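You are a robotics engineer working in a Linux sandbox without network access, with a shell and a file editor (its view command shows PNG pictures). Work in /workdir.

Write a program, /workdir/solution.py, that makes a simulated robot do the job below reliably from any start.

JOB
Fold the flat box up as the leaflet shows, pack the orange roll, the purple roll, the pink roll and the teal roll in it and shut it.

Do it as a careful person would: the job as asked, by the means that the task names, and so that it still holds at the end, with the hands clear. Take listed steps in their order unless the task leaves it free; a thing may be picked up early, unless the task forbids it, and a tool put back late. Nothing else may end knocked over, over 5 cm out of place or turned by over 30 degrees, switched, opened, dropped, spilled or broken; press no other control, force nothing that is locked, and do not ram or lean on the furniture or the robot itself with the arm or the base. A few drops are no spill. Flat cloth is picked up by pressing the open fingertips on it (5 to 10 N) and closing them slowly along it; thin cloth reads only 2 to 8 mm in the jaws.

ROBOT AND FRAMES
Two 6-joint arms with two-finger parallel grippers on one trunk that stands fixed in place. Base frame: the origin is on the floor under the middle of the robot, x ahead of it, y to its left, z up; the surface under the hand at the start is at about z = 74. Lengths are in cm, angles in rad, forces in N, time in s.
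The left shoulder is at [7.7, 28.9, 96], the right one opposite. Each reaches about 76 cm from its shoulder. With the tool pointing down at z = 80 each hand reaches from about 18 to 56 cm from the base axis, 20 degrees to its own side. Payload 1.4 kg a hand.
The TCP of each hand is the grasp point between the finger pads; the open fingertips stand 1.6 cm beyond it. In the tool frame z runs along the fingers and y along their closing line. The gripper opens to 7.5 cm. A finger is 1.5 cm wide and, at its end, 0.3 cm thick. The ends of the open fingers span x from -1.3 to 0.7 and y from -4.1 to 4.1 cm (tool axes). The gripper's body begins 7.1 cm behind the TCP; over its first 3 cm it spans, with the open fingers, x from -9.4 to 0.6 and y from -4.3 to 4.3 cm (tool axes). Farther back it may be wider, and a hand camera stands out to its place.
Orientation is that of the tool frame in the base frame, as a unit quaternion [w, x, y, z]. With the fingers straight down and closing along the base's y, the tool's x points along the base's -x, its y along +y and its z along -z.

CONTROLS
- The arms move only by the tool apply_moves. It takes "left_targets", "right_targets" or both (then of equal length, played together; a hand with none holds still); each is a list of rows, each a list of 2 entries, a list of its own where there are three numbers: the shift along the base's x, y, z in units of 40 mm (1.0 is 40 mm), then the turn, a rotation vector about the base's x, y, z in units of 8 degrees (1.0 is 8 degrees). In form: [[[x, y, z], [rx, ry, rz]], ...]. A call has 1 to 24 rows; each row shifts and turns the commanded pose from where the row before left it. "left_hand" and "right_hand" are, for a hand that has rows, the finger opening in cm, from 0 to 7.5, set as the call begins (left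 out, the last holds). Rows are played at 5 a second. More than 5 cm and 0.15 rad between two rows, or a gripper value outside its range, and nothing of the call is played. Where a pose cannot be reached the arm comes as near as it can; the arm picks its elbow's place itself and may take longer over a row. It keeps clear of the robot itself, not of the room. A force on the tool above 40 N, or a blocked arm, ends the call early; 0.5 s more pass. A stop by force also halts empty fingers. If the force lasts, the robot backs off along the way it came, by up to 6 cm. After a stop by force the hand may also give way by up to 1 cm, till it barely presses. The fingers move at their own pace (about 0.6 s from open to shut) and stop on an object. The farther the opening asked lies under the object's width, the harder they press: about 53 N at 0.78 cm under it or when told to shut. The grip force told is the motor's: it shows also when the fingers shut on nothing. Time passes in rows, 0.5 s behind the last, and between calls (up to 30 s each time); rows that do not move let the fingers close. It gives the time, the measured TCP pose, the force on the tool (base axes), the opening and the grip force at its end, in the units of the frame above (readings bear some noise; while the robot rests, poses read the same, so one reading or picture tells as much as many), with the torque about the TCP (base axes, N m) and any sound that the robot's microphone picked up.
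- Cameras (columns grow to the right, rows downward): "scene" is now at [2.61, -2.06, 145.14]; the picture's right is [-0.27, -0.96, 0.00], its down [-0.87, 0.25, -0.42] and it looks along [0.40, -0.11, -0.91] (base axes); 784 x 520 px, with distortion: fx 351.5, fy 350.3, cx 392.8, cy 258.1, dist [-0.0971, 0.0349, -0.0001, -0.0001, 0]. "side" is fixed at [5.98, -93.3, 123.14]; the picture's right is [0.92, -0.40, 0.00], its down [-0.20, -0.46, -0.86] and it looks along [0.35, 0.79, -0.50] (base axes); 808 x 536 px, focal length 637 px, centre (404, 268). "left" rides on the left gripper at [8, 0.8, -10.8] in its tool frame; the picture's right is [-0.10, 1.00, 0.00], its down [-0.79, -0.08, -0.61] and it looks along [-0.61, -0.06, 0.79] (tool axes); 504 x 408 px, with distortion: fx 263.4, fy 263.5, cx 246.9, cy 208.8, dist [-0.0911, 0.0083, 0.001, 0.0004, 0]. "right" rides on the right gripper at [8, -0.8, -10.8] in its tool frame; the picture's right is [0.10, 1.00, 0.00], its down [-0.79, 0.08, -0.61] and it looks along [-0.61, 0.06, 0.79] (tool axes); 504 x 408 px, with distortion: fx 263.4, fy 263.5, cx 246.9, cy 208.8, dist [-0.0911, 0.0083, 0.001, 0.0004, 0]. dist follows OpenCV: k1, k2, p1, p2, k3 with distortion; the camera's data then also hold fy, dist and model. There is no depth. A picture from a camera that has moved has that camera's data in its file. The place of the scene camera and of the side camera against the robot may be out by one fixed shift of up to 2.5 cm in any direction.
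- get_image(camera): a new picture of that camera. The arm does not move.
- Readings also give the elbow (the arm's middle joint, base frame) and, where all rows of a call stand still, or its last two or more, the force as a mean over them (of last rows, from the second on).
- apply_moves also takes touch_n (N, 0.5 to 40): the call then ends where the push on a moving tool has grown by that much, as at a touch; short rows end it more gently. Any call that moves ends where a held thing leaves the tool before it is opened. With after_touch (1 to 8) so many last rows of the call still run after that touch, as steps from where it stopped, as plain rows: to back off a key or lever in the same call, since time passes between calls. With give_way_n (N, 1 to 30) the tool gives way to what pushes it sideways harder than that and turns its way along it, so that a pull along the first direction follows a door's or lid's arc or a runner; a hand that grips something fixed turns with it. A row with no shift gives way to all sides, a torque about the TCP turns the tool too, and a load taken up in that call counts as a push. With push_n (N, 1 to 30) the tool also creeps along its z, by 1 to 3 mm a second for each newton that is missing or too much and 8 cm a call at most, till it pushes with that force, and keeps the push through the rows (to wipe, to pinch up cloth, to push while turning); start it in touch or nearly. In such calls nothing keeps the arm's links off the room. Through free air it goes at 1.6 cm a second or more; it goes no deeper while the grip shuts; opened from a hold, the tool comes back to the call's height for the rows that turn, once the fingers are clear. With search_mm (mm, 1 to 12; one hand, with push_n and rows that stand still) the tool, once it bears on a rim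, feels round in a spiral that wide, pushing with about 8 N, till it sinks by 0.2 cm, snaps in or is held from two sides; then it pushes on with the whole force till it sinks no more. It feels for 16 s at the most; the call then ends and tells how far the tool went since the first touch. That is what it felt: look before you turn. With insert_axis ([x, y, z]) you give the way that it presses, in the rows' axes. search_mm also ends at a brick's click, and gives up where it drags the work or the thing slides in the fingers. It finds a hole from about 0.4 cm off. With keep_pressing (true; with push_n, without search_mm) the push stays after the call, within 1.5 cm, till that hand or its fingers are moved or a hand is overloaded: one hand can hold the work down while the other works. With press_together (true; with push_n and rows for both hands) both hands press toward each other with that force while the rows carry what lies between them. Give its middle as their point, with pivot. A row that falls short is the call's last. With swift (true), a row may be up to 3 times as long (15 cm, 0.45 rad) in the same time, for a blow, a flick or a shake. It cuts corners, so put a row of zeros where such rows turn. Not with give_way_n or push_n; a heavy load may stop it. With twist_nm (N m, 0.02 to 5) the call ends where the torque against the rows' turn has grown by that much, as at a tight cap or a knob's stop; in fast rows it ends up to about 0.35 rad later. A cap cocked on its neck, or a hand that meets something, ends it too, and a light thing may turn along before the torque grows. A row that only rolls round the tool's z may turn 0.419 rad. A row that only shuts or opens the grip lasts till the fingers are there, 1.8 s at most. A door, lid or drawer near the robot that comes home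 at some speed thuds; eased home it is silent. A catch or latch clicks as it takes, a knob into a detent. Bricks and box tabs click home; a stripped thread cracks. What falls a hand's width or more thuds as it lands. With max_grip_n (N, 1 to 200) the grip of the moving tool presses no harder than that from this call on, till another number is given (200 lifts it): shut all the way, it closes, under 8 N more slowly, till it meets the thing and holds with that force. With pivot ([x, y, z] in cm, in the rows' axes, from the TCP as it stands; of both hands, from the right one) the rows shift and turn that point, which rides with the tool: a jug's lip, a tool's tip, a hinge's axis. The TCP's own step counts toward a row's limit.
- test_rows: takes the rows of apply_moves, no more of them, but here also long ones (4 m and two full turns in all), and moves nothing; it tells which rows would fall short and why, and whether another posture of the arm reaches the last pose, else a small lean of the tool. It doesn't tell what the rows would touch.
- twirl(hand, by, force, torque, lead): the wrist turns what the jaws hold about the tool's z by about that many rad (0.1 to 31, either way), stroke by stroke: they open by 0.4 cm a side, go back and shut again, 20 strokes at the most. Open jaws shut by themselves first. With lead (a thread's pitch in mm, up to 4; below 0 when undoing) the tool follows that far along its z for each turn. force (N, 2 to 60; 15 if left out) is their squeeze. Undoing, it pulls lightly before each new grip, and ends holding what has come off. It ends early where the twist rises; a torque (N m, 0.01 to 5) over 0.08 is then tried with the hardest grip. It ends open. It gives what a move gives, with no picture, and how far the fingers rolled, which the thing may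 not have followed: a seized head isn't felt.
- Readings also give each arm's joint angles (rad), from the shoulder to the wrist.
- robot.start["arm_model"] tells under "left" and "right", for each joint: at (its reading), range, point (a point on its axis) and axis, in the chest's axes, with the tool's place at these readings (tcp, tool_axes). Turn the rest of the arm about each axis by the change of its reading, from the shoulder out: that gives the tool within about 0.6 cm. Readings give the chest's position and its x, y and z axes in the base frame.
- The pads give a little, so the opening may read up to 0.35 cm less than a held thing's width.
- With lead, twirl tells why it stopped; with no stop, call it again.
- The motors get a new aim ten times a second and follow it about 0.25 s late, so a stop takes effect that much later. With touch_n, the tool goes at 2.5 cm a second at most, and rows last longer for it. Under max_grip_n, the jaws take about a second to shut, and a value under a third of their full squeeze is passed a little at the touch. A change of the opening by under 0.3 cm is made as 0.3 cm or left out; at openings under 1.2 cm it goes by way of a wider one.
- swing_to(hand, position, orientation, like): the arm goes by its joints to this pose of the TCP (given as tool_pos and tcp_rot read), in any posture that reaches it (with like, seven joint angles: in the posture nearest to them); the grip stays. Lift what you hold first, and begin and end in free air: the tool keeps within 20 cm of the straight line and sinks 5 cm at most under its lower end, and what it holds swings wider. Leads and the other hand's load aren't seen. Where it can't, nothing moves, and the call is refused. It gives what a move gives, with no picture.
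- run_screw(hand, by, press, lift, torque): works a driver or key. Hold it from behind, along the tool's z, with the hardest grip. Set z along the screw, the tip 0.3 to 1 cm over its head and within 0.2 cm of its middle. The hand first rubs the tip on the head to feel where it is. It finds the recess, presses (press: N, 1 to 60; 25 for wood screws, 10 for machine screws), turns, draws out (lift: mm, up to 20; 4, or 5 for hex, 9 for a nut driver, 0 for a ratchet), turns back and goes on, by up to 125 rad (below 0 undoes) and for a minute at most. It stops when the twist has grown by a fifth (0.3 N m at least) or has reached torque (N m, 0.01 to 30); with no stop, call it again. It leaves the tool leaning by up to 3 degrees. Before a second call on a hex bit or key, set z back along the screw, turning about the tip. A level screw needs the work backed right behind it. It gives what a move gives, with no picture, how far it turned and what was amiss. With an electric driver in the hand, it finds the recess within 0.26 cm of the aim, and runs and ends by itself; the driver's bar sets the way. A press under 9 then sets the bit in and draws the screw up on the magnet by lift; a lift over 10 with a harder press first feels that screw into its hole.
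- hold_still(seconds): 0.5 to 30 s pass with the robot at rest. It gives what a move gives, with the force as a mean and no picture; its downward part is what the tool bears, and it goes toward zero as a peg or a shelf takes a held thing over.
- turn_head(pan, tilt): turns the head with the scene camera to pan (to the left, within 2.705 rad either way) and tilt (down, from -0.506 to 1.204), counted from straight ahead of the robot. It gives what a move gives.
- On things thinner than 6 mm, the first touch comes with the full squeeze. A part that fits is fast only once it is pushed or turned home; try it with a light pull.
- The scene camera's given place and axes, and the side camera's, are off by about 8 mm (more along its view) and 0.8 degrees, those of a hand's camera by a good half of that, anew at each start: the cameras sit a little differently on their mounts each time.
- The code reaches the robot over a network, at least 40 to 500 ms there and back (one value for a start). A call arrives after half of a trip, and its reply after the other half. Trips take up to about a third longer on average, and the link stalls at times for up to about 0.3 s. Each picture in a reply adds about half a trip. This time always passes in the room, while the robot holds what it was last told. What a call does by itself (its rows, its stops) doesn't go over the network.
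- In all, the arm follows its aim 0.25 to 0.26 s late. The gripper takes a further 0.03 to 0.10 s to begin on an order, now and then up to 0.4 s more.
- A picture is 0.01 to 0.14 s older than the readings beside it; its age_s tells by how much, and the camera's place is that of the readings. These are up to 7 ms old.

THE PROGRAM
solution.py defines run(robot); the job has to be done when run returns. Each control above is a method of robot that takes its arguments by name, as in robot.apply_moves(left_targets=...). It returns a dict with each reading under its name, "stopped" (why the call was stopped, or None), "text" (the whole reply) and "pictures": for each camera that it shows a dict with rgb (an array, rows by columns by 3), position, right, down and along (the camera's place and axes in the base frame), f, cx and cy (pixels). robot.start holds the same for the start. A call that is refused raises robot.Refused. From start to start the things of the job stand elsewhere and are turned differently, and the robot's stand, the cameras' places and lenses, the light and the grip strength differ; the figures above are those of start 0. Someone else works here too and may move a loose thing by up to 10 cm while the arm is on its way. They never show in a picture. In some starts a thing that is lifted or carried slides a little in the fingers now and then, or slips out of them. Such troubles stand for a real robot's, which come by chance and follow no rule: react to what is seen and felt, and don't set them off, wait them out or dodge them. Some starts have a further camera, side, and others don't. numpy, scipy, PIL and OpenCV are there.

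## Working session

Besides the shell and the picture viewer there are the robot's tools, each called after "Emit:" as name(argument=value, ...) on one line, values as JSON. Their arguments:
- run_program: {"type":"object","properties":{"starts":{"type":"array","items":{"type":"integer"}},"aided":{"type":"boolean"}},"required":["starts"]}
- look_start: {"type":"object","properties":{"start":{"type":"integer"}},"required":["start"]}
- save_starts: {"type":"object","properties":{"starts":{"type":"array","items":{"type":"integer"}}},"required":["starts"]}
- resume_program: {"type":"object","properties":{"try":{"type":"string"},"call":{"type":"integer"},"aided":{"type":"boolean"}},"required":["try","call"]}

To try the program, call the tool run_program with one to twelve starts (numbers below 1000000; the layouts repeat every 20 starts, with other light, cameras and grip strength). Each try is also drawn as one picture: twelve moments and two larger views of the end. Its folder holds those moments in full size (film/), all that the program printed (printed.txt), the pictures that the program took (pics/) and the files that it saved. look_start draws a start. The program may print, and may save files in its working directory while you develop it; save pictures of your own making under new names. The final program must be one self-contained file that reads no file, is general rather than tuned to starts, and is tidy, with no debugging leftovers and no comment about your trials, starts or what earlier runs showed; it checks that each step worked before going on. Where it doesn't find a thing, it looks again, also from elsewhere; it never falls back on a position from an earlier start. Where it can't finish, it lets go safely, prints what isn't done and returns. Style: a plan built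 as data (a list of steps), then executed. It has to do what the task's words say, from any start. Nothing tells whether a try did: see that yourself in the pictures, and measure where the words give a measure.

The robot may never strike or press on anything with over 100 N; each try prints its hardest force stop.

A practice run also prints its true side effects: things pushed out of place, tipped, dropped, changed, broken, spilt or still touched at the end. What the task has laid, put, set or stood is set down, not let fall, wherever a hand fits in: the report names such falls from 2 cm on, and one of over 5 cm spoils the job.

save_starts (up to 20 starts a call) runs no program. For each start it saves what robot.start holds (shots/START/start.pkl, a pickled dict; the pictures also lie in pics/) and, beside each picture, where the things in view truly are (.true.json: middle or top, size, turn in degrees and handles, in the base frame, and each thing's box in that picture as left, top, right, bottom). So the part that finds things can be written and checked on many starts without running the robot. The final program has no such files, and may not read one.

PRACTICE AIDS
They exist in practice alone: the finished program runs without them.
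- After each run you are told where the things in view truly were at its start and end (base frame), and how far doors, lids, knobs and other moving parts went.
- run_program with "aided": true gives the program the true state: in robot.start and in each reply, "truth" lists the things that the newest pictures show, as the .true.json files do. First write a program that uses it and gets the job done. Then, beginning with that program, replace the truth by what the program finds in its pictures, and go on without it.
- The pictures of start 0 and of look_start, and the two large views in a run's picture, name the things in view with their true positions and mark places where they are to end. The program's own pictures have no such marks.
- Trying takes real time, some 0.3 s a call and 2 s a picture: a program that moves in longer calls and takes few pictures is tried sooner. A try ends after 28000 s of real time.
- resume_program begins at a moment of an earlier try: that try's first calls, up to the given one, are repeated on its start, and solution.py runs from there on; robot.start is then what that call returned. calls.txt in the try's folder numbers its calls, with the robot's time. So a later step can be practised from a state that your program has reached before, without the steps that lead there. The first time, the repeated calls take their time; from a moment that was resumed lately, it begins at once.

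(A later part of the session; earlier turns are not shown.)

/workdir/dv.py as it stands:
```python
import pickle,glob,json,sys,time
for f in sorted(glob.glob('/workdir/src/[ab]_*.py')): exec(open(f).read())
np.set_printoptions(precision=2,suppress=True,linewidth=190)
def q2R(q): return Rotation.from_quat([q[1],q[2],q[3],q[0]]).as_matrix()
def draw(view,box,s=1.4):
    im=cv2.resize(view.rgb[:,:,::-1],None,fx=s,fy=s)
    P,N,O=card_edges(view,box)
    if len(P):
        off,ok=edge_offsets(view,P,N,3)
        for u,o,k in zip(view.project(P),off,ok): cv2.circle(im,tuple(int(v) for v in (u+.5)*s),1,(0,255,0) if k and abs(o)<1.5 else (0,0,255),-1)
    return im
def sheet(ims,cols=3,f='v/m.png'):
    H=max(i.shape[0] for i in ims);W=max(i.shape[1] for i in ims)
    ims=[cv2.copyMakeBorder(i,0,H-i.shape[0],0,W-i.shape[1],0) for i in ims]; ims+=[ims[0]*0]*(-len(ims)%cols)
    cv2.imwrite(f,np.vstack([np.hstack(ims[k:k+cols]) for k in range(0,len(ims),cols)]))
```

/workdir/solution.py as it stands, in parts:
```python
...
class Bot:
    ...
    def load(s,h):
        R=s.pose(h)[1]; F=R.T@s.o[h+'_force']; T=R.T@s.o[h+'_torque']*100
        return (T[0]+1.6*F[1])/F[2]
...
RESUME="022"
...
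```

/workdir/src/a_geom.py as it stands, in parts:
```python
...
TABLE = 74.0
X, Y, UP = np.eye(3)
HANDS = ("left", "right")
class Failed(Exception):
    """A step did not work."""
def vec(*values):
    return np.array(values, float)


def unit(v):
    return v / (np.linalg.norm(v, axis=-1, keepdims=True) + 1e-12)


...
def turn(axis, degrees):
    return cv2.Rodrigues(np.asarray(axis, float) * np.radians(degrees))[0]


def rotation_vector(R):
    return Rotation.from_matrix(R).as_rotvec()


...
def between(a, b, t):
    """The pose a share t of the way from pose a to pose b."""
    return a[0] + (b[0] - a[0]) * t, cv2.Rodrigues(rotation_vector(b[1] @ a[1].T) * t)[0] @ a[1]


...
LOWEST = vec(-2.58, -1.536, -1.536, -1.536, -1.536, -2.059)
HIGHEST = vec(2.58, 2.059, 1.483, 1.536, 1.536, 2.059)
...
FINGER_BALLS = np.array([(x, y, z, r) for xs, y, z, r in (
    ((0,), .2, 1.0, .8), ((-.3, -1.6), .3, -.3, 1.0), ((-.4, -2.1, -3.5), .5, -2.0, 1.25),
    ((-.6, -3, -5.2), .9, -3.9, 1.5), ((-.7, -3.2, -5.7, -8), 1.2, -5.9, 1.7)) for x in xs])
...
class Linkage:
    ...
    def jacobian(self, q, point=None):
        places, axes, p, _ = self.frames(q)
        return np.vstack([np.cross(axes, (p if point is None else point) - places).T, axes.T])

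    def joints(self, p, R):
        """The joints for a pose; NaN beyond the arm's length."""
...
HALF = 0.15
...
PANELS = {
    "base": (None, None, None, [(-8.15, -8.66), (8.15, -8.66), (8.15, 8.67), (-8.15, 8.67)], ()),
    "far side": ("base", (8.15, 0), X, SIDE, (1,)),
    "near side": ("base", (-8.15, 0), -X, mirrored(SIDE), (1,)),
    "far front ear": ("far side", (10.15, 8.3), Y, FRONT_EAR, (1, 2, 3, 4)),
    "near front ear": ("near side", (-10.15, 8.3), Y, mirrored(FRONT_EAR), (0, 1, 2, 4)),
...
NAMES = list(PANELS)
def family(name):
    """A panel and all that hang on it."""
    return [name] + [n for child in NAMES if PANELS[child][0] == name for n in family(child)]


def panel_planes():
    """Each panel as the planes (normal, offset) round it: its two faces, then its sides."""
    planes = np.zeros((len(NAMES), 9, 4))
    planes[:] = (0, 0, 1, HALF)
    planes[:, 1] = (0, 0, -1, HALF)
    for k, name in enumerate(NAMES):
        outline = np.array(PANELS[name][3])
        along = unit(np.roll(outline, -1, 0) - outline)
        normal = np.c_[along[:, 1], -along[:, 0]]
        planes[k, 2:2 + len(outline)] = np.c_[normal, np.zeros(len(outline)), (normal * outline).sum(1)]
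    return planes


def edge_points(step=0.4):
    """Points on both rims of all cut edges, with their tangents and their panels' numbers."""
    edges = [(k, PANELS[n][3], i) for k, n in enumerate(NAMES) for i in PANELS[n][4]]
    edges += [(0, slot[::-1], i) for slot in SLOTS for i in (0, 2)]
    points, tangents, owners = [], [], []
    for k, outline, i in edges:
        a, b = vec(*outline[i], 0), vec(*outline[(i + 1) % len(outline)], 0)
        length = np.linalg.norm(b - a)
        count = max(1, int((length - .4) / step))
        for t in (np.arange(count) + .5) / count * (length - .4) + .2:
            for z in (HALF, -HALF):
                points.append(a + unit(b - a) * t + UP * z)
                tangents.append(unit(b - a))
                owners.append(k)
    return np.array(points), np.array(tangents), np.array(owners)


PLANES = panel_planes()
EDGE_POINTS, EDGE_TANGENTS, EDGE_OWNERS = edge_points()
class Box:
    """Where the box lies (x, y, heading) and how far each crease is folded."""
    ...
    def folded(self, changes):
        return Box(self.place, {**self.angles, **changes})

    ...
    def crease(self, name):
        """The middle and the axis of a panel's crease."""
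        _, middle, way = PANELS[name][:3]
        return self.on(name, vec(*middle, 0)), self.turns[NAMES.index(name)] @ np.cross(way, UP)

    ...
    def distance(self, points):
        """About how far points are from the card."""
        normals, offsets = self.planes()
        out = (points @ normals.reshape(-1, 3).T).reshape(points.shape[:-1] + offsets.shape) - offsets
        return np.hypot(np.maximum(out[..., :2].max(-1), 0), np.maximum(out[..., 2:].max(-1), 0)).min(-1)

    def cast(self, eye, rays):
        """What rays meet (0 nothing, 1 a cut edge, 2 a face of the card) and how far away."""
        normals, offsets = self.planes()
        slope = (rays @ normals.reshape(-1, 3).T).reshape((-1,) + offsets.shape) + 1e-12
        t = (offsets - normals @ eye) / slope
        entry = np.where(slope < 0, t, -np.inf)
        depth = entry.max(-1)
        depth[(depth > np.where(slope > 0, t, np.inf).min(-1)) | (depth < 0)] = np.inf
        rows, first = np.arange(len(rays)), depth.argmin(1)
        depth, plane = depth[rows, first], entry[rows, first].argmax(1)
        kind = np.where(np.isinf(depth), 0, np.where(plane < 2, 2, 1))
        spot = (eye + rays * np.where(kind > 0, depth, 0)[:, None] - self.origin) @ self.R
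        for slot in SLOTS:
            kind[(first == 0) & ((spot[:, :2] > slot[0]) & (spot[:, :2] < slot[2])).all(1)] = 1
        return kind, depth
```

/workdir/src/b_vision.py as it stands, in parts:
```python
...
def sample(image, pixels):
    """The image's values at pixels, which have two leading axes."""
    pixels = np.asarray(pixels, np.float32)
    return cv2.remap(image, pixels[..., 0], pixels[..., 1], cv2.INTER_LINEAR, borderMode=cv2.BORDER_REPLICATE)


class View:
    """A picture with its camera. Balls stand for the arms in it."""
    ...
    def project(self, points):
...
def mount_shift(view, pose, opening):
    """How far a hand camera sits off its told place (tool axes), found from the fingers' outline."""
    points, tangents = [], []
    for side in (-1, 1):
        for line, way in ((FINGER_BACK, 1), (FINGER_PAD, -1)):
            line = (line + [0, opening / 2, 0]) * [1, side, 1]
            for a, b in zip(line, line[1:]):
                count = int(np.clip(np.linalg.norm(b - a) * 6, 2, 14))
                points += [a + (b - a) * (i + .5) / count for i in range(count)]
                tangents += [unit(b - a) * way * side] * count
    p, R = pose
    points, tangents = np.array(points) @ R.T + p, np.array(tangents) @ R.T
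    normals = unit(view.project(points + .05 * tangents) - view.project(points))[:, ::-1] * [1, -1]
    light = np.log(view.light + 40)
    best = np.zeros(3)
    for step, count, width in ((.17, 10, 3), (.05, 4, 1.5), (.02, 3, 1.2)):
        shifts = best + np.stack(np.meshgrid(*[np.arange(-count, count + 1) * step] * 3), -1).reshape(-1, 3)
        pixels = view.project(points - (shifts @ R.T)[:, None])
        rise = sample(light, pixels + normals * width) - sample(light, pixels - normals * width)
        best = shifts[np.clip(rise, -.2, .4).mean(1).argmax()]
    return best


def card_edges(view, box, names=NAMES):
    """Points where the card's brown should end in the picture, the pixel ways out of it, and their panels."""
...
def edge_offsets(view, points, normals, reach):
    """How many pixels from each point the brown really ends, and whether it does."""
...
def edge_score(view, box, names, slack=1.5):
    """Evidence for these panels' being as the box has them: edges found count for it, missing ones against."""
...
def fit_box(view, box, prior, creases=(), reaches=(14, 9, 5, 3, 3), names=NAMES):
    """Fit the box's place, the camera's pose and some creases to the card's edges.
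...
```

View /workdir/v/m.png

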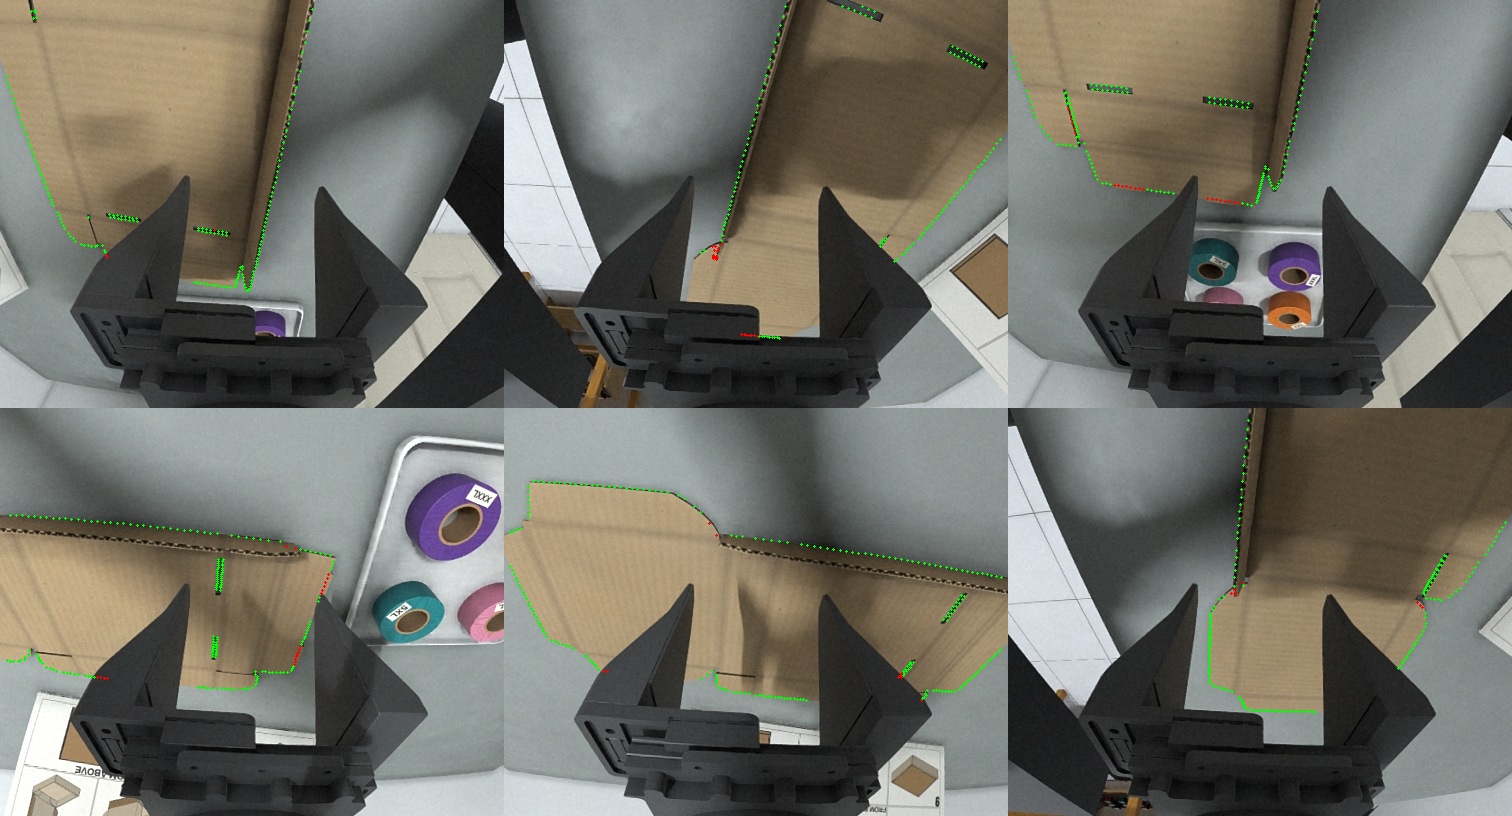

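```bash
cd /workdir/src; python3 - <<'E'
s=open('a_geom.py').read()
s=s.replace('''    """Each panel as the planes (normal, offset) round it: its two faces, then its sides."""
    planes = np.zeros((len(NAMES), 9, 4))
''','''    """Each panel as the planes (normal, offset) round it, its two faces first, and which of them are cut."""
    planes, cut = np.zeros((len(NAMES), 9, 4)), np.zeros((len(NAMES), 9), bool)
''').replace('''(normal * outline).sum(1)]
    return planes
''','''(normal * outline).sum(1)]
        cut[k, [2 + i for i in PANELS[name][4]]] = True
    return planes, cut
''').replace('PLANES = panel_planes()','PLANES, CUT = panel_planes()').replace('np.where(plane < 2, 2, 1))','np.where(CUT[first, plane], 1, 2))')
s=s.replace('''"""Points on both rims of all cut edges, with their tangents and their panels' numbers."""
    edges = [(k, PANELS[n][3], i) for k, n in enumerate(NAMES) for i in PANELS[n][4]]''','''"""Points on both rims of all edges but the tabs', with their tangents and their panels' numbers."""
    edges = [(k, PANELS[n][3], i) for k, n in enumerate(NAMES) for i in range(len(PANELS[n][3]))]''')
s=s.replace('''            for z in (HALF, -HALF):
                points.append(a + unit(b - a) * t + UP * z)
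''','''            point = a + unit(b - a) * t
            for z in () if point[1] > 16.9 and 2.6 < abs(point[0]) < 6.4 else (HALF, -HALF):
                points.append(point + UP * z)
''').replace('8.42','8.38')
open('a_geom.py','w').write(s)
s=open('b_vision.py').read()
s=s.replace('''    return best


def card_edges''','''    steps = np.arange(-3, 3.1, .25)
    for _ in range(2):
        pixels = view.project(points - R @ best)
        rise = np.maximum(np.diff(sample(view.light, pixels[:, None] + normals[:, None] * steps[:, None])), 1e-3) ** 2
        offsets = (rise * (steps[1:] - .125)).sum(1) / rise.sum(1)
        J = ((view.project(points - R @ best - .01 * R.T[:, None]) - pixels) * normals).sum(-1).T / .01
        weight = 1 / (1 + (offsets / .7) ** 2)
        best = best + np.linalg.solve((J.T * weight) @ J, (J.T * weight) @ offsets)
    return best


def card_edges''')
open('b_vision.py','w').write(s)
E
cat > c_robot.py <<'E'


# ---------------------------------------------------------------- moving the arms

STIFFNESS = vec(8000, 8000, 8000, 1000, 1000, 1000)        # of the motors, N cm / rad
FLEX = vec(2, 2, 3, 10, 10, 10) * 1e-5                     # of what the motors do not read, rad / N cm
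STICTION = vec(.0065, .020, .0165, .015, .015, .014)       # how far friction lets a joint trail, rad
PLATFORM = vec(-40, -42, 79), vec(17, 42, 86)              # corners of the plate that carries the arms


class Stopped(Failed):
    """The robot ended a move early."""


def wrench(force, lever=(0, 0, 0)):
    """A force that acts at lever from the TCP."""
    return np.r_[force, np.cross(lever, force)]


def block_distance(points, low, high):
    return np.linalg.norm(np.maximum(np.maximum(low - points, points - high), 0), axis=-1)


class Arm(Linkage):
    """One arm. Its true joints are the read ones plus an offset that the hand camera measures."""

    def __init__(self, name, start):
        points = np.array(start["arm_model"][name]["point"]) @ np.array(start["chest axes"]) + start["chest position"]
        super().__init__(vec(*points[0, :2], points[1, 2]))
        self.name = name
        self.offset = np.zeros(6)
        self.mounts = []
        self.read(start)
        self.accept()

    def read(self, reply):
        w, *xyz = reply[self.name + "_tcp_rot"]
        self.reading = vec(*reply[self.name + "_tool_pos"]), Rotation.from_quat([*xyz, w]).as_matrix()
        self.felt = vec(*reply[self.name + "_force"], *np.multiply(reply[self.name + "_torque"], 100))
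        self.opening = reply[self.name + "_opening"]
        self.squeeze = reply[self.name + "_finger_force"]

    def accept(self):
        """Take the measured pose as the commanded one, as the robot does after a stop."""
        self.told = self.reading
        self.aim = self.joints(*self.reading)
        self.slack, self.load = np.zeros(6), np.zeros(6)

    @property
    def q(self):
        q = self.joints(*self.reading) + self.offset
        return q + FLEX * (self.jacobian(q).T @ self.felt)

    @property
    def now(self):
        return self.pose(self.q)

    @property
    def goal(self):
        return self.aim + self.offset

    def margin(self, q):
        """How far joints are from their limits; negative where they cannot be reached."""
        q = q - self.offset
        return np.nan_to_num(np.minimum(q - LOWEST, HIGHEST - q).min(-1), nan=-1)

    def command(self, q, load):
        """The pose to command so that the arm, for all its friction, gets to joints q and exerts load there."""
        aim = q - self.offset
        self.slack = np.clip(self.slack + 5 * (aim - self.aim), -STICTION, STICTION)
        self.aim, self.load = aim, load
        ahead = aim + self.slack + (self.jacobian(q).T @ load) * (1 / STIFFNESS + FLEX)
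        self.told = self.pose(np.clip(ahead, LOWEST + .004, HIGHEST - .004))
        return self.told


class Robot:
    """The two arms, and what is known of the things round them."""

    def __init__(self, api):
        self.api = api
        self.arms = {name: Arm(name, api.start) for name in HANDS}
        self.box = None
        self.leaflet = None
        self.low_things = []
        self.doubt = np.zeros((15, 15))
        for k, arm in zip((3, 9), self.arms.values()):
            J = arm.jacobian(arm.q)[:3]
            self.doubt[k:k + 6, k:k + 6] = np.linalg.inv(np.diag(np.radians([1.5, 3, 3, 4, 2.5, 2.5]) ** -2) + J.T @ J)

    def take(self, reply):
        for arm in self.arms.values():
            arm.read(reply)
        return reply

    def play(self, paths, grips=None, loads=None, squeeze=None, wait=0, **options):
        """Play joint paths, one row a point. A hand's load grows to the given one over the first rows."""
        count = max(map(len, paths.values())) + wait
        poses = {}
        for name, path in paths.items():
            arm = self.arms[name]
            if arm.margin(np.array(path)).min() < -.03:
                raise Failed(f"the {name} arm cannot reach there")
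        for name, path in paths.items():
            arm = self.arms[name]
            before, after = arm.load, (loads or {}).get(name, np.zeros(6))
            shares = np.minimum(1, np.arange(1, count + 1) / min(4, count))[:, None]
            ramp = after if np.ndim(after) == 2 else before + (after - before) * shares
            poses[name] = [arm.told] + [arm.command(path[min(i, len(path) - 1)], ramp[min(i, len(ramp) - 1)])
                                        for i in range(count)]
        rows = {name: [] for name in paths}
        for i in range(count):
            steps = {name: (p[i + 1][0] - p[i][0], rotation_vector(p[i + 1][1] @ p[i][1].T)) for name, p in poses.items()}
            parts = 1 + int(max(max(np.linalg.norm(a) / 4.5, np.linalg.norm(b) / .14) for a, b in steps.values()))
            for name, (a, b) in steps.items():
                rows[name] += [[list(a / 4 / parts), list(np.degrees(b) / 8 / parts)]] * parts
        options.update({name + "_hand": float(np.clip(width, 0, 7.5)) for name, width in (grips or {}).items()})
        if squeeze:
            options["max_grip_n"] = squeeze
        for i in range(0, max(map(len, rows.values())), 24):
            reply = self.take(self.api.apply_moves(**{n + "_targets": r[i:i + 24] for n, r in rows.items()}, **options))
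            if reply["stopped"]:
                for name, arm in self.arms.items():
                    if name in paths or name in reply["stopped"]:
                        arm.accept()
                raise Stopped(reply["stopped"])
        return reply

    def move(self, arm, *poses, step=1.5, swing=5, grip=None, load=None, **options):
        """Move one hand through poses on straight lines, by step cm or swing degrees a row at most."""
        path, last = [], arm.pose(arm.goal)
        for pose in poses or [last]:
            angle = np.degrees(np.linalg.norm(rotation_vector(pose[1] @ last[1].T)))
            count = max(1, int(np.ceil(max(np.linalg.norm(pose[0] - last[0]) / step, angle / swing))))
            path += [arm.joints(*between(last, pose, (i + 1) / count)) for i in range(count)]
            last = pose
        return self.play({arm.name: path}, None if grip is None else {arm.name: grip},
                         None if load is None else {arm.name: load}, **options)

    def other(self, arm):
        return self.arms["left" if arm.name == "right" else "right"]

    def clearance(self, arm, q, opening, box=None, touching=False, other=True):
        """How far the arm stays from everything at joints q. Touching fingers are not kept off card and table."""
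        centres, radii = arm.balls(np.nan_to_num(q), opening)
        soft = centres[..., 2] - TABLE
        if box or self.box:
            soft = np.minimum(soft, (box or self.box).distance(centres))
        if touching:
            soft[..., :2 * len(FINGER_BALLS)] = np.inf
        gaps = [soft, block_distance(centres, *PLATFORM)]
        if self.leaflet is not None:
            gaps.append((centres - self.leaflet[0]) @ self.leaflet[1])
        for middle, radius, top in self.low_things:
            out = np.maximum(np.linalg.norm(centres[..., :2] - middle[:2], axis=-1) - radius, 0)
            gaps.append(np.hypot(out, np.maximum(centres[..., 2] - top, 0)))
        if other:
            partner = self.other(arm)
            places, sizes = partner.balls(partner.goal if other is True else other[0], partner.opening if other is True else other[1])
            squares = (centres ** 2).sum(-1)[..., None] + (places ** 2).sum(-1) - 2 * centres @ places.T
            gaps.append((np.sqrt(np.maximum(squares, 0)) - sizes).min(-1) - 2)
        return (np.min(gaps, 0) - radii).min(-1)

    def travel(self, arm, pose, grip=None):
        """Go to a pose through free air, round whatever is in the way."""
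        start, end = arm.goal, arm.joints(*pose)
        if arm.margin(end) < 0:
            raise Failed(f"the {arm.name} arm cannot reach there")
        width = max(arm.opening, grip or 0)

        def line(*stops):
            return np.concatenate([np.linspace(a, b, 2 + int(np.abs((b - a) * vec(55, 45, 40, 30, 28, 22)).max() / 2.5))[1:]
                                   for a, b in zip(stops, stops[1:])])

        def raised(q, by):
            p, R = arm.pose(q)
            options = [arm.joints(p + UP * by, turn(np.cross(p - arm.base, UP) / 45, lean) @ R) for lean in (0, 15, 30, 50)]
            return next((o for o in options if arm.margin(o) > 0), q)

        ends = self.clearance(arm, np.array([start, end]), width)
        routes = [()] + [(raised(start, a), raised(end, b)) for a, b in ((4, 4), (9, 9), (3, 14), (14, 3), (18, 18))]
        random = np.random.default_rng(0)
        for _ in range(150):
            via = np.clip(raised((start + end) / 2, 8) + random.normal(0, .4, 6), LOWEST + .1, HIGHEST - .1)
            routes.append((raised(start, random.uniform(0, 14)), via, raised(end, random.uniform(0, 14))))
        best = -np.inf, None
        for route in routes:
            path = line(start, *route, end)
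            steps = np.arange(1, len(path) + 1)
            wanted = np.minimum(2.5, np.minimum(ends[0] - .2 + .2 * steps, ends[1] - .4 + .2 * steps[::-1]))
            spare = (self.clearance(arm, path, width) - wanted).min()
            best = max(best, (spare, path), key=lambda pair: pair[0])
            if spare >= 0:
                break
        if best[0] < -1.5:
            raise Failed(f"no free way for the {arm.name} hand")
        self.play({arm.name: best[1]}, None if grip is None else {arm.name: grip}, wait=2)

    # ------------------------------------------------------------ looking

    def view(self, camera):
        """A new picture. A hand camera's pose is corrected by all that is known of its arm."""
        view = View(self.take(self.api.get_image(camera=camera))["pictures"][camera])
        balls = [arm.balls(arm.q, arm.opening) for arm in self.arms.values()]
        if camera in self.arms:
            arm = self.arms[camera]
            p, R = arm.reading
            if len(arm.mounts) < 5 and arm.opening > 5:
                arm.mounts.append(mount_shift(view, arm.reading, arm.opening))
            place, axes = R.T @ (view.eye - p) + np.median(arm.mounts, 0), R.T @ view.R
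            p, R = arm.now
            view.eye, view.R = p + R @ place, R @ axes
            k = HANDS.index(camera)
            balls[k] = balls[k][0][:-4], balls[k][1][:-4]
        view.balls = np.vstack([b[0] for b in balls]), np.concatenate([b[1] for b in balls]) + .1
        return view

    def look(self, arm, creases=None, slid=1.0):
        """Measure the box with a hand camera, and with it the arm's offsets.

        creases gives for each crease in doubt the range that its angle may lie in;
        slid is how far the box may have moved.
        """
        view, creases = self.view(arm.name), creases or {}
        self.doubt[:3, :3] += np.diag(vec(slid, slid, 3 * slid) ** 2)
        k = 3 + 6 * HANDS.index(arm.name)
        link = np.zeros((9, 15))
        link[:3, :3], link[3:, k:k + 6] = np.eye(3), arm.jacobian(arm.q, view.eye)
        prior = link @ self.doubt @ link.T + np.diag(vec(0, 0, 0, .12, .12, .12, .006, .006, .006) ** 2)
        unsure = {n for name in creases for n in family(name)}
        rough = np.sqrt(prior[6, 6] + prior[7, 7]) > .03 or slid > 1.5
        box, change, spread, _, _ = fit_box(view, self.box, prior, (), (30, 20) * rough + (14, 9, 5, 3),
                                            [n for n in NAMES if n not in unsure])
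        for name, (low, high) in creases.items():
            trials = [box.folded({name: a}) for a in np.arange(low, high + 1, 2.5)]
            box = max(trials, key=lambda trial: edge_score(view, trial, family(name)))
        wide = np.diag(np.r_[np.zeros(9), np.full(len(creases), 25.0)])
        wide[:9, :9] = 2 * spread
        box, more, after, agree, count = fit_box(view, box, wide, list(creases), (4, 3))
        if agree < max(30, .6 * count):
            raise Failed("the box is not seen where it should be")
        gain = self.doubt @ link.T @ np.linalg.inv(prior)
        arm_changes = gain @ (change + more[:9])
        self.doubt += gain @ (2 * after[:9, :9] - prior) @ gain.T * .5
        for j, each in zip((3, 9), self.arms.values()):
            each.offset = each.offset + arm_changes[j:j + 6]
        self.box = box
        return view
E
cat > ../devbot.py <<'E'

# ======== dev harness
import pickle,glob,sys
np.set_printoptions(precision=2,suppress=True,linewidth=200)
TRUE={'left side':'far side','right side':'near side','left front ear':'far front ear','right front ear':'near front ear','left back ear':'far back ear','right back ear':'near back ear','left lid wing':'far wing','right lid wing':'near wing','lid flap':'flap'}
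class Api:
    def __init__(s,r): s.r=r; s.start=r.start; s.T={}; s.n=0; s.t=r.start['time_s']; s.see(r.start); s.ex=None
    def see(s,o):
        s.fresh=set()
        for t in o.get('truth') or []:
            n=t['name'].replace('flat box ',''); n=TRUE.get(n,n); s.T[n]=t; s.fresh.add(n)
    def __getattr__(s,name):
        def f(**k):
            o=getattr(s.r,name)(**k); s.n+=1; s.see(o); s.t=o.get('time_s',s.t); s.o=o
            if o.get('stopped'): print('STOP',s.n,o['stopped'][:110])
            ex=[l for l in o['text'].split('\n') if l.split(':')[0] not in o and l.strip()] if name=='apply_moves' else s.ex
            if ex and ex!=s.ex: print('TEXT',s.n,[l[:200] for l in ex[:3]])
            s.ex=ex
            if o.get('sound'): print('SOUND',s.n,o['sound'])
            return o
        return f
HIST={}
def save(r,tag=''):
    st=dict(arms={h:{k:v for k,v in a.__dict__.items()} for h,a in r.arms.items()},box=r.box and (r.box.place,r.box.angles),rest={k:v for k,v in r.__dict__.items() if k not in('api','arms','box')},n=r.api.n,T=r.api.T)
    HIST[r.api.t]=pickle.dumps(st); pickle.dump(HIST,open('state.pkl','wb'))
    if tag: print(f'== {tag}: call {r.api.n}')
def boot(robot):
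    r=Robot(Api(robot))
    if robot.start['time_s']>0:
        H=pickle.load(open(glob.glob(f'/workdir/runs/{RESUME}*/state.pkl')[0],'rb')); HIST.update({t:v for t,v in H.items() if t<=robot.start['time_s']+.01})
        st=pickle.loads(HIST[max(HIST)]); assert abs(max(HIST)-robot.start['time_s'])<.02,(max(HIST),robot.start['time_s'])
        for h,a in st['arms'].items(): r.arms[h].__dict__.update(a)
        r.box=st['box'] and Box(*st['box']); r.__dict__.update(st['rest']); r.api.n=st['n']; r.api.T={**st['T'],**r.api.T}
    return r
def truebox(r):
    T=r.api.T; b=T['flat box']
    return Box([*b['centre'][:2],(b['yaw']+360)%360-180],{n:T[n]['now'] if n in T else 0. for n in NAMES[1:]})
def say(r,tag,arm=None,parts=(),extra=''):
    T=r.api.T; out=f'{r.api.n} {tag}:'
    if arm:
        p,R=arm.now; g=arm.pose(arm.goal)
        out+=f' dp{((p-g[0])@r.box.R).round(1)} dr{(np.degrees(rotation_vector(R@g[1].T))@r.box.R).round(0)} F{(arm.felt[:3]@r.box.R).round(0)} o{arm.opening:.2f} g{arm.squeeze:.0f}'
    out+=' | '+' '.join(f"{n}={T[n]['now']:.0f}{'' if n in r.api.fresh else '*'}/{r.box.angles[n]:.0f}" for n in parts if n in T)
    if 'flat box' in T: b=truebox(r); out+=f" B{b.place[:2]}{b.place[2]:.0f}/{r.box.place.round(1)}"
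    print(out,extra)
def snap(r,view,name=None,box=None):
    s=1.3; im=cv2.resize(view.rgb[:,:,::-1],None,fx=s,fy=s); P,N,O=card_edges(view,box or r.box)
    if len(P):
        off,ok=edge_offsets(view,P,N,3)
        for u,o,k in zip(view.project(P),off,ok): cv2.circle(im,tuple(int(v) for v in (u+.5)*s),1,(0,255,0) if k and abs(o)<1.5 else (0,0,255),-1)
    cv2.imwrite(f'fit_{r.api.n:03d}{name or ""}.png',im)
E
cd ..; cat > mk.sh <<'E'
#!/bin/bash
cd /workdir; cat src/[a-y]_*.py devbot.py $1 > solution.py; python3 -m py_compile solution.py
E
chmod +x mk.sh; python3 t7.py | tail -6
```

```text
[ 0.33 -0.51 -0.51] [ 44.   -10.77  -9.57] 74.9 [-0.03 -0.   -0.1 ] [-0.17  0.16  0.03] 161 164 [0.32 0.33 0.58 1.38] 0.14 [-17 -17 -30 -29 -15 -15 -15 -14 -14 -13 -12 -10  35  35 -12 -14  11 -37 -39 -39 -40 -38]
[ 0.38 -0.43 -0.51] [ 43.94 -10.94  -9.7 ] 76.6 [-0.02  0.01  0.02] [-0.04 -0.04  0.02] 117 133 [0.35 0.32 0.6  2.  ] 0.11 [-20 -20 -12 -12  -9  -8  -8  -9 -11 -11 -11 -11  -8  26 -20  23  12   9   9   9   8   3]
[ 0.33 -0.51 -0.52] [ 44.   -10.69  -9.28] 74.6 [-0.03 -0.01 -0.39] [-0.48  0.25  0.  ] 122 123 [0.34 0.32 0.62 1.15] 0.1 [ -8  -8 -14 -13  -9  -9  -8  -8  -8  -7  -7  -5  15  16  -4  -7  -1 -18 -19 -19 -16 -17]
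[ 0.31 -0.45 -0.56] [ 44.05 -10.75  -9.74] 63.9 [-0.03 -0.   -0.33] [-0.31  0.36 -0.  ] 183 191 [0.32 0.32 0.58 1.  ] 0.13 [-18 -18 -14 -14 -14 -14 -13 -13 -13 -13  -4  27  16  36  17  13  11  12   4   4  12  29]
[ 0.36 -0.44 -0.54] [ 44.05 -10.78  -9.55] 63.3 [-0.03 -0.    0.03] [0.06 0.07 0.03] 213 222 [0.31 0.34 0.58 0.88] 0.17 [-17 -16 -16 -16 -13 -12 -13 -13 -12 -12   7  22  18  44  19  15  13  14  12  10  14  28]
[ 0.38 -0.42 -0.53] [ 44.06 -10.86  -9.69] 75.2 [-0.03  0.01  0.22] [-0.02 -0.08  0.03] 178 188 [0.34 0.32 0.63 1.49] 0.11 [-10 -14 -13  -7  -9  -8  -8  -8  -8  -7  -7  -6   3  10  -8  -1 -19 -20 -22 -21 -21 -21]
```

```bash
cd /workdir; cat > src/d_fold.py <<'E'


# ---------------------------------------------------------------- placing a hand

def tool(line, roll=0, lean=0, flip=1):
    """Fingers down and closing along the level way line. roll lifts the finger on that side,
    lean swings the fingers to the left of line, and flip = -1 puts the camera on the other side."""
    y = line * flip
    return turn(np.cross(line, UP), roll) @ turn(line, lean) @ np.c_[np.cross(UP, y), y, -UP]


def placed(point, R, tip=(0, 0, TIP)):
    """The pose that brings a point of the tool to a point in the room."""
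    return point - R @ np.asarray(tip, float), R


def lifted(pose, by):
    return pose[0] + UP * by, pose[1]


def merit(robot, arm, poses, opening=WIDE, **options):
    """How well the arm takes all these poses: negative if one is out of reach or not clear."""
    q = arm.joints(np.array([p for p, _ in poses]), np.array([R for _, R in poses]))
    margin = arm.margin(q).min()
    if margin < 0 or np.abs(np.diff(q[:, 5])).max(initial=0) > 2.5:
        return margin - 9
    return min(margin * 10 - .4, robot.clearance(arm, q, opening, touching=True, **options).min())


def choose(options, rate, what):
    """The option with the highest rating, which has to be positive."""
    options = list(options)
    ratings = [rate(option) for option in options]
    if max(ratings) <= 0:
        raise Failed(f"no way to {what}")
    return options[int(np.argmax(ratings))]
E
cat > e14.py <<'E'
def calibrate(r,arm,spots):
    for (x,y,z),head,roll,lean in spots:
        opts=[placed(r.box.at((x+dx,y+dy,z)),tool(turn(UP,head+dh)@Y,roll,lean+dl)) for dx in (0,-4,4) for dy in (0,5) for dh in (0,-25,25) for dl in (0,-15,-30,-45,15)]
        ok=[o for o in opts if merit(r,arm,[o])>1]
        r.travel(arm,ok[0],WIDE); v=r.look(arm,slid=.01); snap(r,v)
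        say(r,'cal',arm,extra=f'{np.degrees(arm.offset).round(1)}')
def drag(r,arm,goal):
    a=r.box; b=Box(goal); R=tool(Y)
    def P(box,h,z): return placed(box.at((0,0,z)),turn(UP,box.place[2]+h)@R)
    h=choose((0,30,-30,60,-60,90,-90),lambda h:merit(r,arm,[P(a,h,4),P(a,h,.3),P(b,h,.3)]),'drag')
    r.travel(arm,P(a,h,3),WIDE); r.move(arm,P(a,h,.3),step=.5,load=wrench(-UP*5),wait=2); say(r,'down',arm)
    way=unit(b.origin-a.origin)
    r.move(arm,P(b,h,.3),step=.5,swing=2,load=wrench(-UP*5+way*2),wait=2); say(r,'dragged',arm)
    r.move(arm,load=wrench(-UP*2),wait=2); r.move(arm,P(b,h,7),step=1); r.box=b; r.look(arm,slid=2); say(r,'seen',arm)
def edge_gap(th,a,d,L):
    Tz=.3+.3*sin(max(a,0))
    if th-a<90: return (d+L*cos(th)+.15*sin(th))*cos(a)+(.15+L*sin(th)-.15*cos(th)-Tz)*sin(a)
    return (.15+d*sin(th)+(Tz-.15)*cos(th))/sin(th-a)
def edge_depth(th,a,d,L): return (.15+L*sin(th)-.15*cos(th)-.3-.3*sin(max(a,0)))*cos(a)-(d+L*cos(th)+.15*sin(th))*sin(a)
class Thumb:
    def __init__(s,r,arm,name,along,lean,flip):
        s.__dict__.update(r=r,arm=arm,name=name,along=along,lean=lean,flip=flip); s.renew()
    def renew(s):
        mid,ax=s.r.box.crease(s.name); s.u=unit(np.cross(UP,ax)); s.at=(mid+ax*s.along)*[1,1,0]+UP*TABLE
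    def tip(s,op,share=0): return vec(-.55*np.sign(tool(s.u,0,s.lean,s.flip)[2,0].round(3)),s.flip*op*(share-.5),TIP)
    def pose(s,d,a,op,z=.3): return placed(s.at-s.u*d+UP*(z+.28*sin(max(a,0))),tool(s.u,a,s.lean,s.flip),s.tip(op))
    def load(s,a,op,N,H=0,share=0): return wrench(-UP*N-s.u*H,tool(s.u,a,s.lean,s.flip)@s.tip(op,share))
    def state(s):
        s.renew(); p,R=s.arm.now; t=p+R@s.tip(s.arm.opening)-s.at
        return -t@s.u,t[2],np.degrees(np.arcsin(R[2,1]*s.flip))
    def say(s,tag,look=False):
        e='fk d%.2f z%.2f a%.1f'%s.state()
        if look:
            r=s.r; v=r.view(s.arm.name); b=r.box.folded({s.name:r.api.T[s.name]['now']})
            b,ch,_,ag,n=fit_box(v,b,np.diag(vec(1,1,3,.01,.01,.5,.03,.03,.001)**2),(),(20,14,9,5,3,3)); snap(r,v,box=b)
            p,R=s.arm.now; Q=cv2.Rodrigues(ch[6:9])[0]; t=v.eye+Q@(p+R@s.tip(s.arm.opening)-(v.eye-ch[3:6])); mid,ax=b.crease(s.name)
            e+=' cam d%.2f z%.2f a%.1f %d/%d'%(-(t-mid)@unit(np.cross(UP,ax)),t[2]-74,np.degrees(np.arcsin((Q@R)[2,1]*s.flip)),ag,n)
        say(s.r,tag,s.arm,[s.name],e)
def ratchet(r,arm,name,L,along,top,G=10,N=20,H=2):
    th=r.box.angles[name]; d=min(WIDE-.55-L*cos(th)-.15*sin(th),4.5); a0=-3.5 if th<5 else 0
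    def rate(o):
        t=Thumb(r,arm,name,along,*o); return min(2,merit(r,arm,[t.pose(d,0,WIDE,6),t.pose(d,-4,WIDE),t.pose(d,32,5)]))-abs(o[0])/40+.01*o[1]
    t=Thumb(r,arm,name,along,*choose([(g,f) for g in (0,10,-10,20,-20,30,-30) for f in (1,-1)],rate,'fold'))
    r.travel(arm,t.pose(d,0,WIDE,5.5),WIDE); snap(r,r.look(arm,{name:(max(0,th-15),th+15)})); t.renew(); t.say(f'hover {t.lean} {t.flip}')
    th=r.box.angles[name]; d=min(WIDE-.55-L*cos(th)-.15*sin(th),4.5)
    r.move(arm,t.pose(d,a0,WIDE,1.3),step=1); r.move(arm,t.pose(d,a0,WIDE),step=.3,load=t.load(a0,WIDE,3),wait=1)
    r.move(arm,load=t.load(a0,WIDE,N,0,.1*(th<5)),wait=4); t.say(f'press d{d:.2f}',1)
    op=edge_gap(th,a0,d,L); h0=edge_depth(th,a0,d,L)
    r.move(arm,t.pose(d,a0,op),load=t.load(a0,op,N,H,.1*(th<5)),grip=2.5,squeeze=G,wait=8); t.say(f'closed exp {op:.2f}')
    last=a0
    for a in top:
        P=[]
        for x in np.linspace(last,a,5)[1:]:
            T=np.arange(0,130,.5); t1=T[np.argmax([edge_depth(y,x,d,L)>=h0 for y in T])]; op=edge_gap(t1,x,d,L); P.append(t.pose(d,x,op))
        r.move(arm,*P,swing=1.5,load=t.load(a,op,N,H),wait=2); last=a; t.say(f'roll {a} exp th{t1} op{op:.2f}',1)
    r.move(arm,t.pose(d,last,WIDE),load=t.load(a,WIDE,4),grip=WIDE,wait=3); r.move(arm,t.pose(d,5,WIDE,6),step=1)
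    m=r.api.T[name]['now']; r.box=r.box.folded({name:m})
def run(robot):
    r=boot(robot); R=r.arms['right']; L=r.arms['left']; r.box=truebox(r); r.doubt[:3,:3]=np.diag(vec(1,1,2)**2)
    r.leaflet=vec(r.api.T['label roll tray']['centre'][0]+17,0,74),vec(-.866,0,.5)
    r.travel(L,(vec(28,32,100),tool(Y)))
    calibrate(r,R,[((0,0,12),0,0,0),((0,-4,8),90,15,0),((-2,-8,8),-60,-20,0),((0,-18,9),0,15,-20),((-4,4,7),60,0,15)])
    drag(r,R,(34,-16,0)); save(r,'dragged')
    ratchet(r,R,'near side',3.92,0,(10,18,26)); save(r,'g1')
    ratchet(r,R,'near side',3.92,0,(10,18,26)); save(r,'g2')
E
./mk.sh e14.py
```

```text
(no output)
```

Emit:
run_program(starts=[18], aided=true)

```text
start 18: the program crashed; ended at 6 s after 3 calls; force stops 0; side effects: none; picture: runs/025_start18/film.png
truly, at the start (base frame, cm): flat box middle [39.5, -10.4, 74.1], turned 173.0 degrees; orange roll middle [35.6, 22.7, 75.5], turned -141.0 degrees; flat box inside top [39.4, -10.5, 74.3], turned 173.0 degrees; purple roll middle [35.4, 14.1, 75.5], turned -106.0 degrees; pink roll middle [44.2, 22.6, 75.5], turned -71.0 degrees; teal roll middle [44.0, 14.0, 75.5], turned -36.0 degrees; flat box right side middle [29.4, -9.2, 74.1], turned to 0.0 degrees (shut 90.0, open 0.0); flat box right front ear middle [30.7, 1.5, 74.1], turned to 0.0 degrees (shut 90.0, open 0.0); label roll tray middle [39.8, 18.4, 74.6], turned -91.0 degrees; flat box right back ear middle [28.2, -19.7, 74.1], turned to 0.0 degrees (shut 90.0, open 0.0); flat box front wall middle [40.7, 0.2, 74.1], turned to -0.0 degrees (shut 90.0, open 0.0); flat box wall top middle [40.9, 2.5, 74.1], turned to 0.0 degrees (shut 90.0, open 0.0); flat box back wall middle [38.2, -20.9, 74.1],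 turned to -0.0 degrees (shut 90.0, open 0.0); flat box inner wall middle [41.2, 4.7, 74.1], turned to 0.0 degrees (shut 90.0, open 0.0); flat box right lid wing middle [27.9, -30.2, 74.1], turned to 0.0 degrees (shut 90.0, open 0.0); flat box left side middle [49.5, -11.5, 74.1], turned to 0.0 degrees (shut 90.0, open 0.0)
truly, at the end (base frame, cm): flat box middle [39.5, -10.4, 74.1], turned 173.0 degrees; orange roll middle [35.6, 22.7, 75.5], turned -141.0 degrees; flat box inside top [39.4, -10.5, 74.3], turned 173.0 degrees; purple roll middle [35.4, 14.1, 75.5], turned -106.0 degrees; pink roll middle [44.2, 22.6, 75.5], turned -71.0 degrees; teal roll middle [44.0, 14.0, 75.5], turned -36.0 degrees; flat box right side middle [29.4, -9.2, 74.1], turned to 0.0 degrees (shut 90.0, open 0.0); flat box left side middle [49.5, -11.5, 74.1], turned to 0.0 degrees (shut 90.0, open 0.0); flat box front wall middle [40.7, 0.2, 74.1], turned to -0.0 degrees (shut 90.0, open 0.0); flat box back wall middle [38.2, -20.9, 74.1], turned to -0.0 degrees (shut 90.0, open 0.0); flat box wall top middle [40.9, 2.5, 74.1], turned to 0.0 degrees (shut 90.0, open 0.0); flat box right front ear middle [30.7, 1.5, 74.1], turned to 0.0 degrees (shut 90.0, open 0.0); flat box left front ear middle [50.7, -0.9, 74.1], turned to 0.0 degrees (shut 90.0, open 0.0); flat box right back ear middle [28.2, -19.7, 74.1], turned to 0.0 degrees (shut 90.0, open 0.0); flat box inner wall middle [41.2, 4.7, 74.1], turned to 0.0 degrees (shut 90.0, open 0.0); flat box left back ear middle [48.3, -22.0, 74.1], turned to 0.0 degrees (shut 90.0, open 0.0)
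truly, parts that move: flat box right side turns from 90 (shut) to 0 (open) degrees: 0 at the start, 0 to 0 on the way, 0 at the end; flat box right front ear turns from 90 (shut) to 0 (open) degrees: 0 at the start, 0 to 0 on the way, 0 at the end; flat box right back ear turns from 90 (shut) to 0 (open) degrees: 0 at the start, 0 to 0 on the way, 0 at the end; flat box front wall turns from 90 (shut) to 0 (open) degrees: -0 at the start, -0 to -0 on the way, -0 at the end; flat box wall top turns from 90 (shut) to 0 (open) degrees: 0 at the start, 0 to 0 on the way, 0 at the end; flat box back wall turns from 90 (shut) to 0 (open) degrees: -0 at the start, -0 to -0 on the way, -0 at the end; flat box inner wall turns from 90 (shut) to 0 (open) degrees: 0 at the start, 0 to 0 on the way, 0 at the end; flat box right lid wing turns from 90 (shut) to 0 (open) degrees: 0 at the start, 0 to 0 on the way, 0 at the end
Traceback (most recent call last):
  File "solution.py", line 833, in run
    calibrate(r,R,[((0,0,12),0,0,0),((0,-4,8),90,15,0),((-2,-8,8),-60,-20,0),((0,-18,9),0,15,-20),((-4,4,7),60,0,15)])
    ~~~~~~~~~^^^^^^^^^^^^^^^^^^^^^^^^^^^^^^^^^^^^^^^^^^^^^^^^^^^^^^^^^^^^^^^^^^^^^^^^^^^^^^^^^^^^^^^^^^^^^^^^^^^^^^^^^
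  File "solution.py", line 776, in calibrate
    r.travel(arm,ok[0],WIDE); v=r.look(arm,slid=.01); snap(r,v)
                                ~~~~~~^^^^^^^^^^^^^^
  File "solution.py", line 660, in look
    view, creases = self.view(arm.name), creases or {}
                    ~~~~~~~~~^^^^^^^^^^
  File "solution.py", line 639, in view
    view = View(self.take(self.api.get_image(camera=camera))["pictures"][camera])
                ~~~~~~~~~^^^^^^^^^^^^^^^^^^^^^^^^^^^^^^^^^^^
  File "solution.py", line 529, in take
    arm.read(reply)
    ~~~~~~~~^^^^^^^
  File "solution.py", line 473, in read
    w, *xyz = reply[self.name + "_tcp_rot"]
              ~~~~~^^^^^^^^^^^^^^^^^^^^^^^^
KeyError: 'left_tcp_rot'
```

```bash
cd /workdir; cat $(ls -d runs/*|tail -1)/printed.txt | cut -c1-200
```

```text
Traceback (most recent call last):
  File "solution.py", line 833, in run
    calibrate(r,R,[((0,0,12),0,0,0),((0,-4,8),90,15,0),((-2,-8,8),-60,-20,0),((0,-18,9),0,15,-20),((-4,4,7),60,0,15)])
    ~~~~~~~~~^^^^^^^^^^^^^^^^^^^^^^^^^^^^^^^^^^^^^^^^^^^^^^^^^^^^^^^^^^^^^^^^^^^^^^^^^^^^^^^^^^^^^^^^^^^^^^^^^^^^^^^^^
  File "solution.py", line 776, in calibrate
    r.travel(arm,ok[0],WIDE); v=r.look(arm,slid=.01); snap(r,v)
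                                ~~~~~~^^^^^^^^^^^^^^
  File "solution.py", line 660, in look
    view, creases = self.view(arm.name), creases or {}
                    ~~~~~~~~~^^^^^^^^^^
  File "solution.py", line 639, in view
    view = View(self.take(self.api.get_image(camera=camera))["pictures"][camera])
                ~~~~~~~~~^^^^^^^^^^^^^^^^^^^^^^^^^^^^^^^^^^^
  File "solution.py", line 529, in take
    arm.read(reply)
    ~~~~~~~~^^^^^^^
  File "solution.py", line 473, in read
    w, *xyz = reply[self.name + "_tcp_rot"]
              ~~~~~^^^^^^^^^^^^^^^^^^^^^^^^
KeyError: 'left_tcp_rot'
```

```bash
cd /workdir; python3 - <<'E'
s=open('src/c_robot.py').read()
s=s.replace('''        self.read(start)
        self.accept()
''','''        self.read(start)
        self.accept()
        (p, R), view = self.reading, View(start["pictures"][name])
        self.camera = R.T @ (view.eye - p), R.T @ view.R
''')
s=s.replace('''View(self.take(self.api.get_image(camera=camera))["pictures"][camera])
        balls = [arm.balls(arm.q, arm.opening) for arm in self.arms.values()]
        if camera in self.arms:
            arm = self.arms[camera]
            p, R = arm.reading
            if len(arm.mounts) < 5 and arm.opening > 5:
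                arm.mounts.append(mount_shift(view, arm.reading, arm.opening))
            place, axes = R.T @ (view.eye - p) + np.median(arm.mounts, 0), R.T @ view.R
            p, R = arm.now
            view.eye, view.R = p + R @ place, R @ axes
            k = HANDS.index(camera)
            balls[k] = balls[k][0][:-4], balls[k][1][:-4]
''','''View(self.api.get_image(camera=camera)["pictures"][camera])
        if camera in self.arms:
            arm = self.arms[camera]
            place, axes = arm.camera
            arm.reading = placed(view.eye, view.R @ axes.T, place)
            if len(arm.mounts) < 5 and (arm.opening > 5 or not arm.mounts):
                arm.mounts.append(mount_shift(view, arm.reading, arm.opening))
            p, R = arm.now
            view.eye, view.R = p + R @ (place + np.median(arm.mounts, 0)), R @ axes
        balls = [[part[:-4 if name == camera else None] for part in arm.balls(arm.q, arm.opening)]
                 for name, arm in self.arms.items()]
''')
open('src/c_robot.py','w').write(s)
E
./mk.sh e14.py
```

```text
(no output)
```

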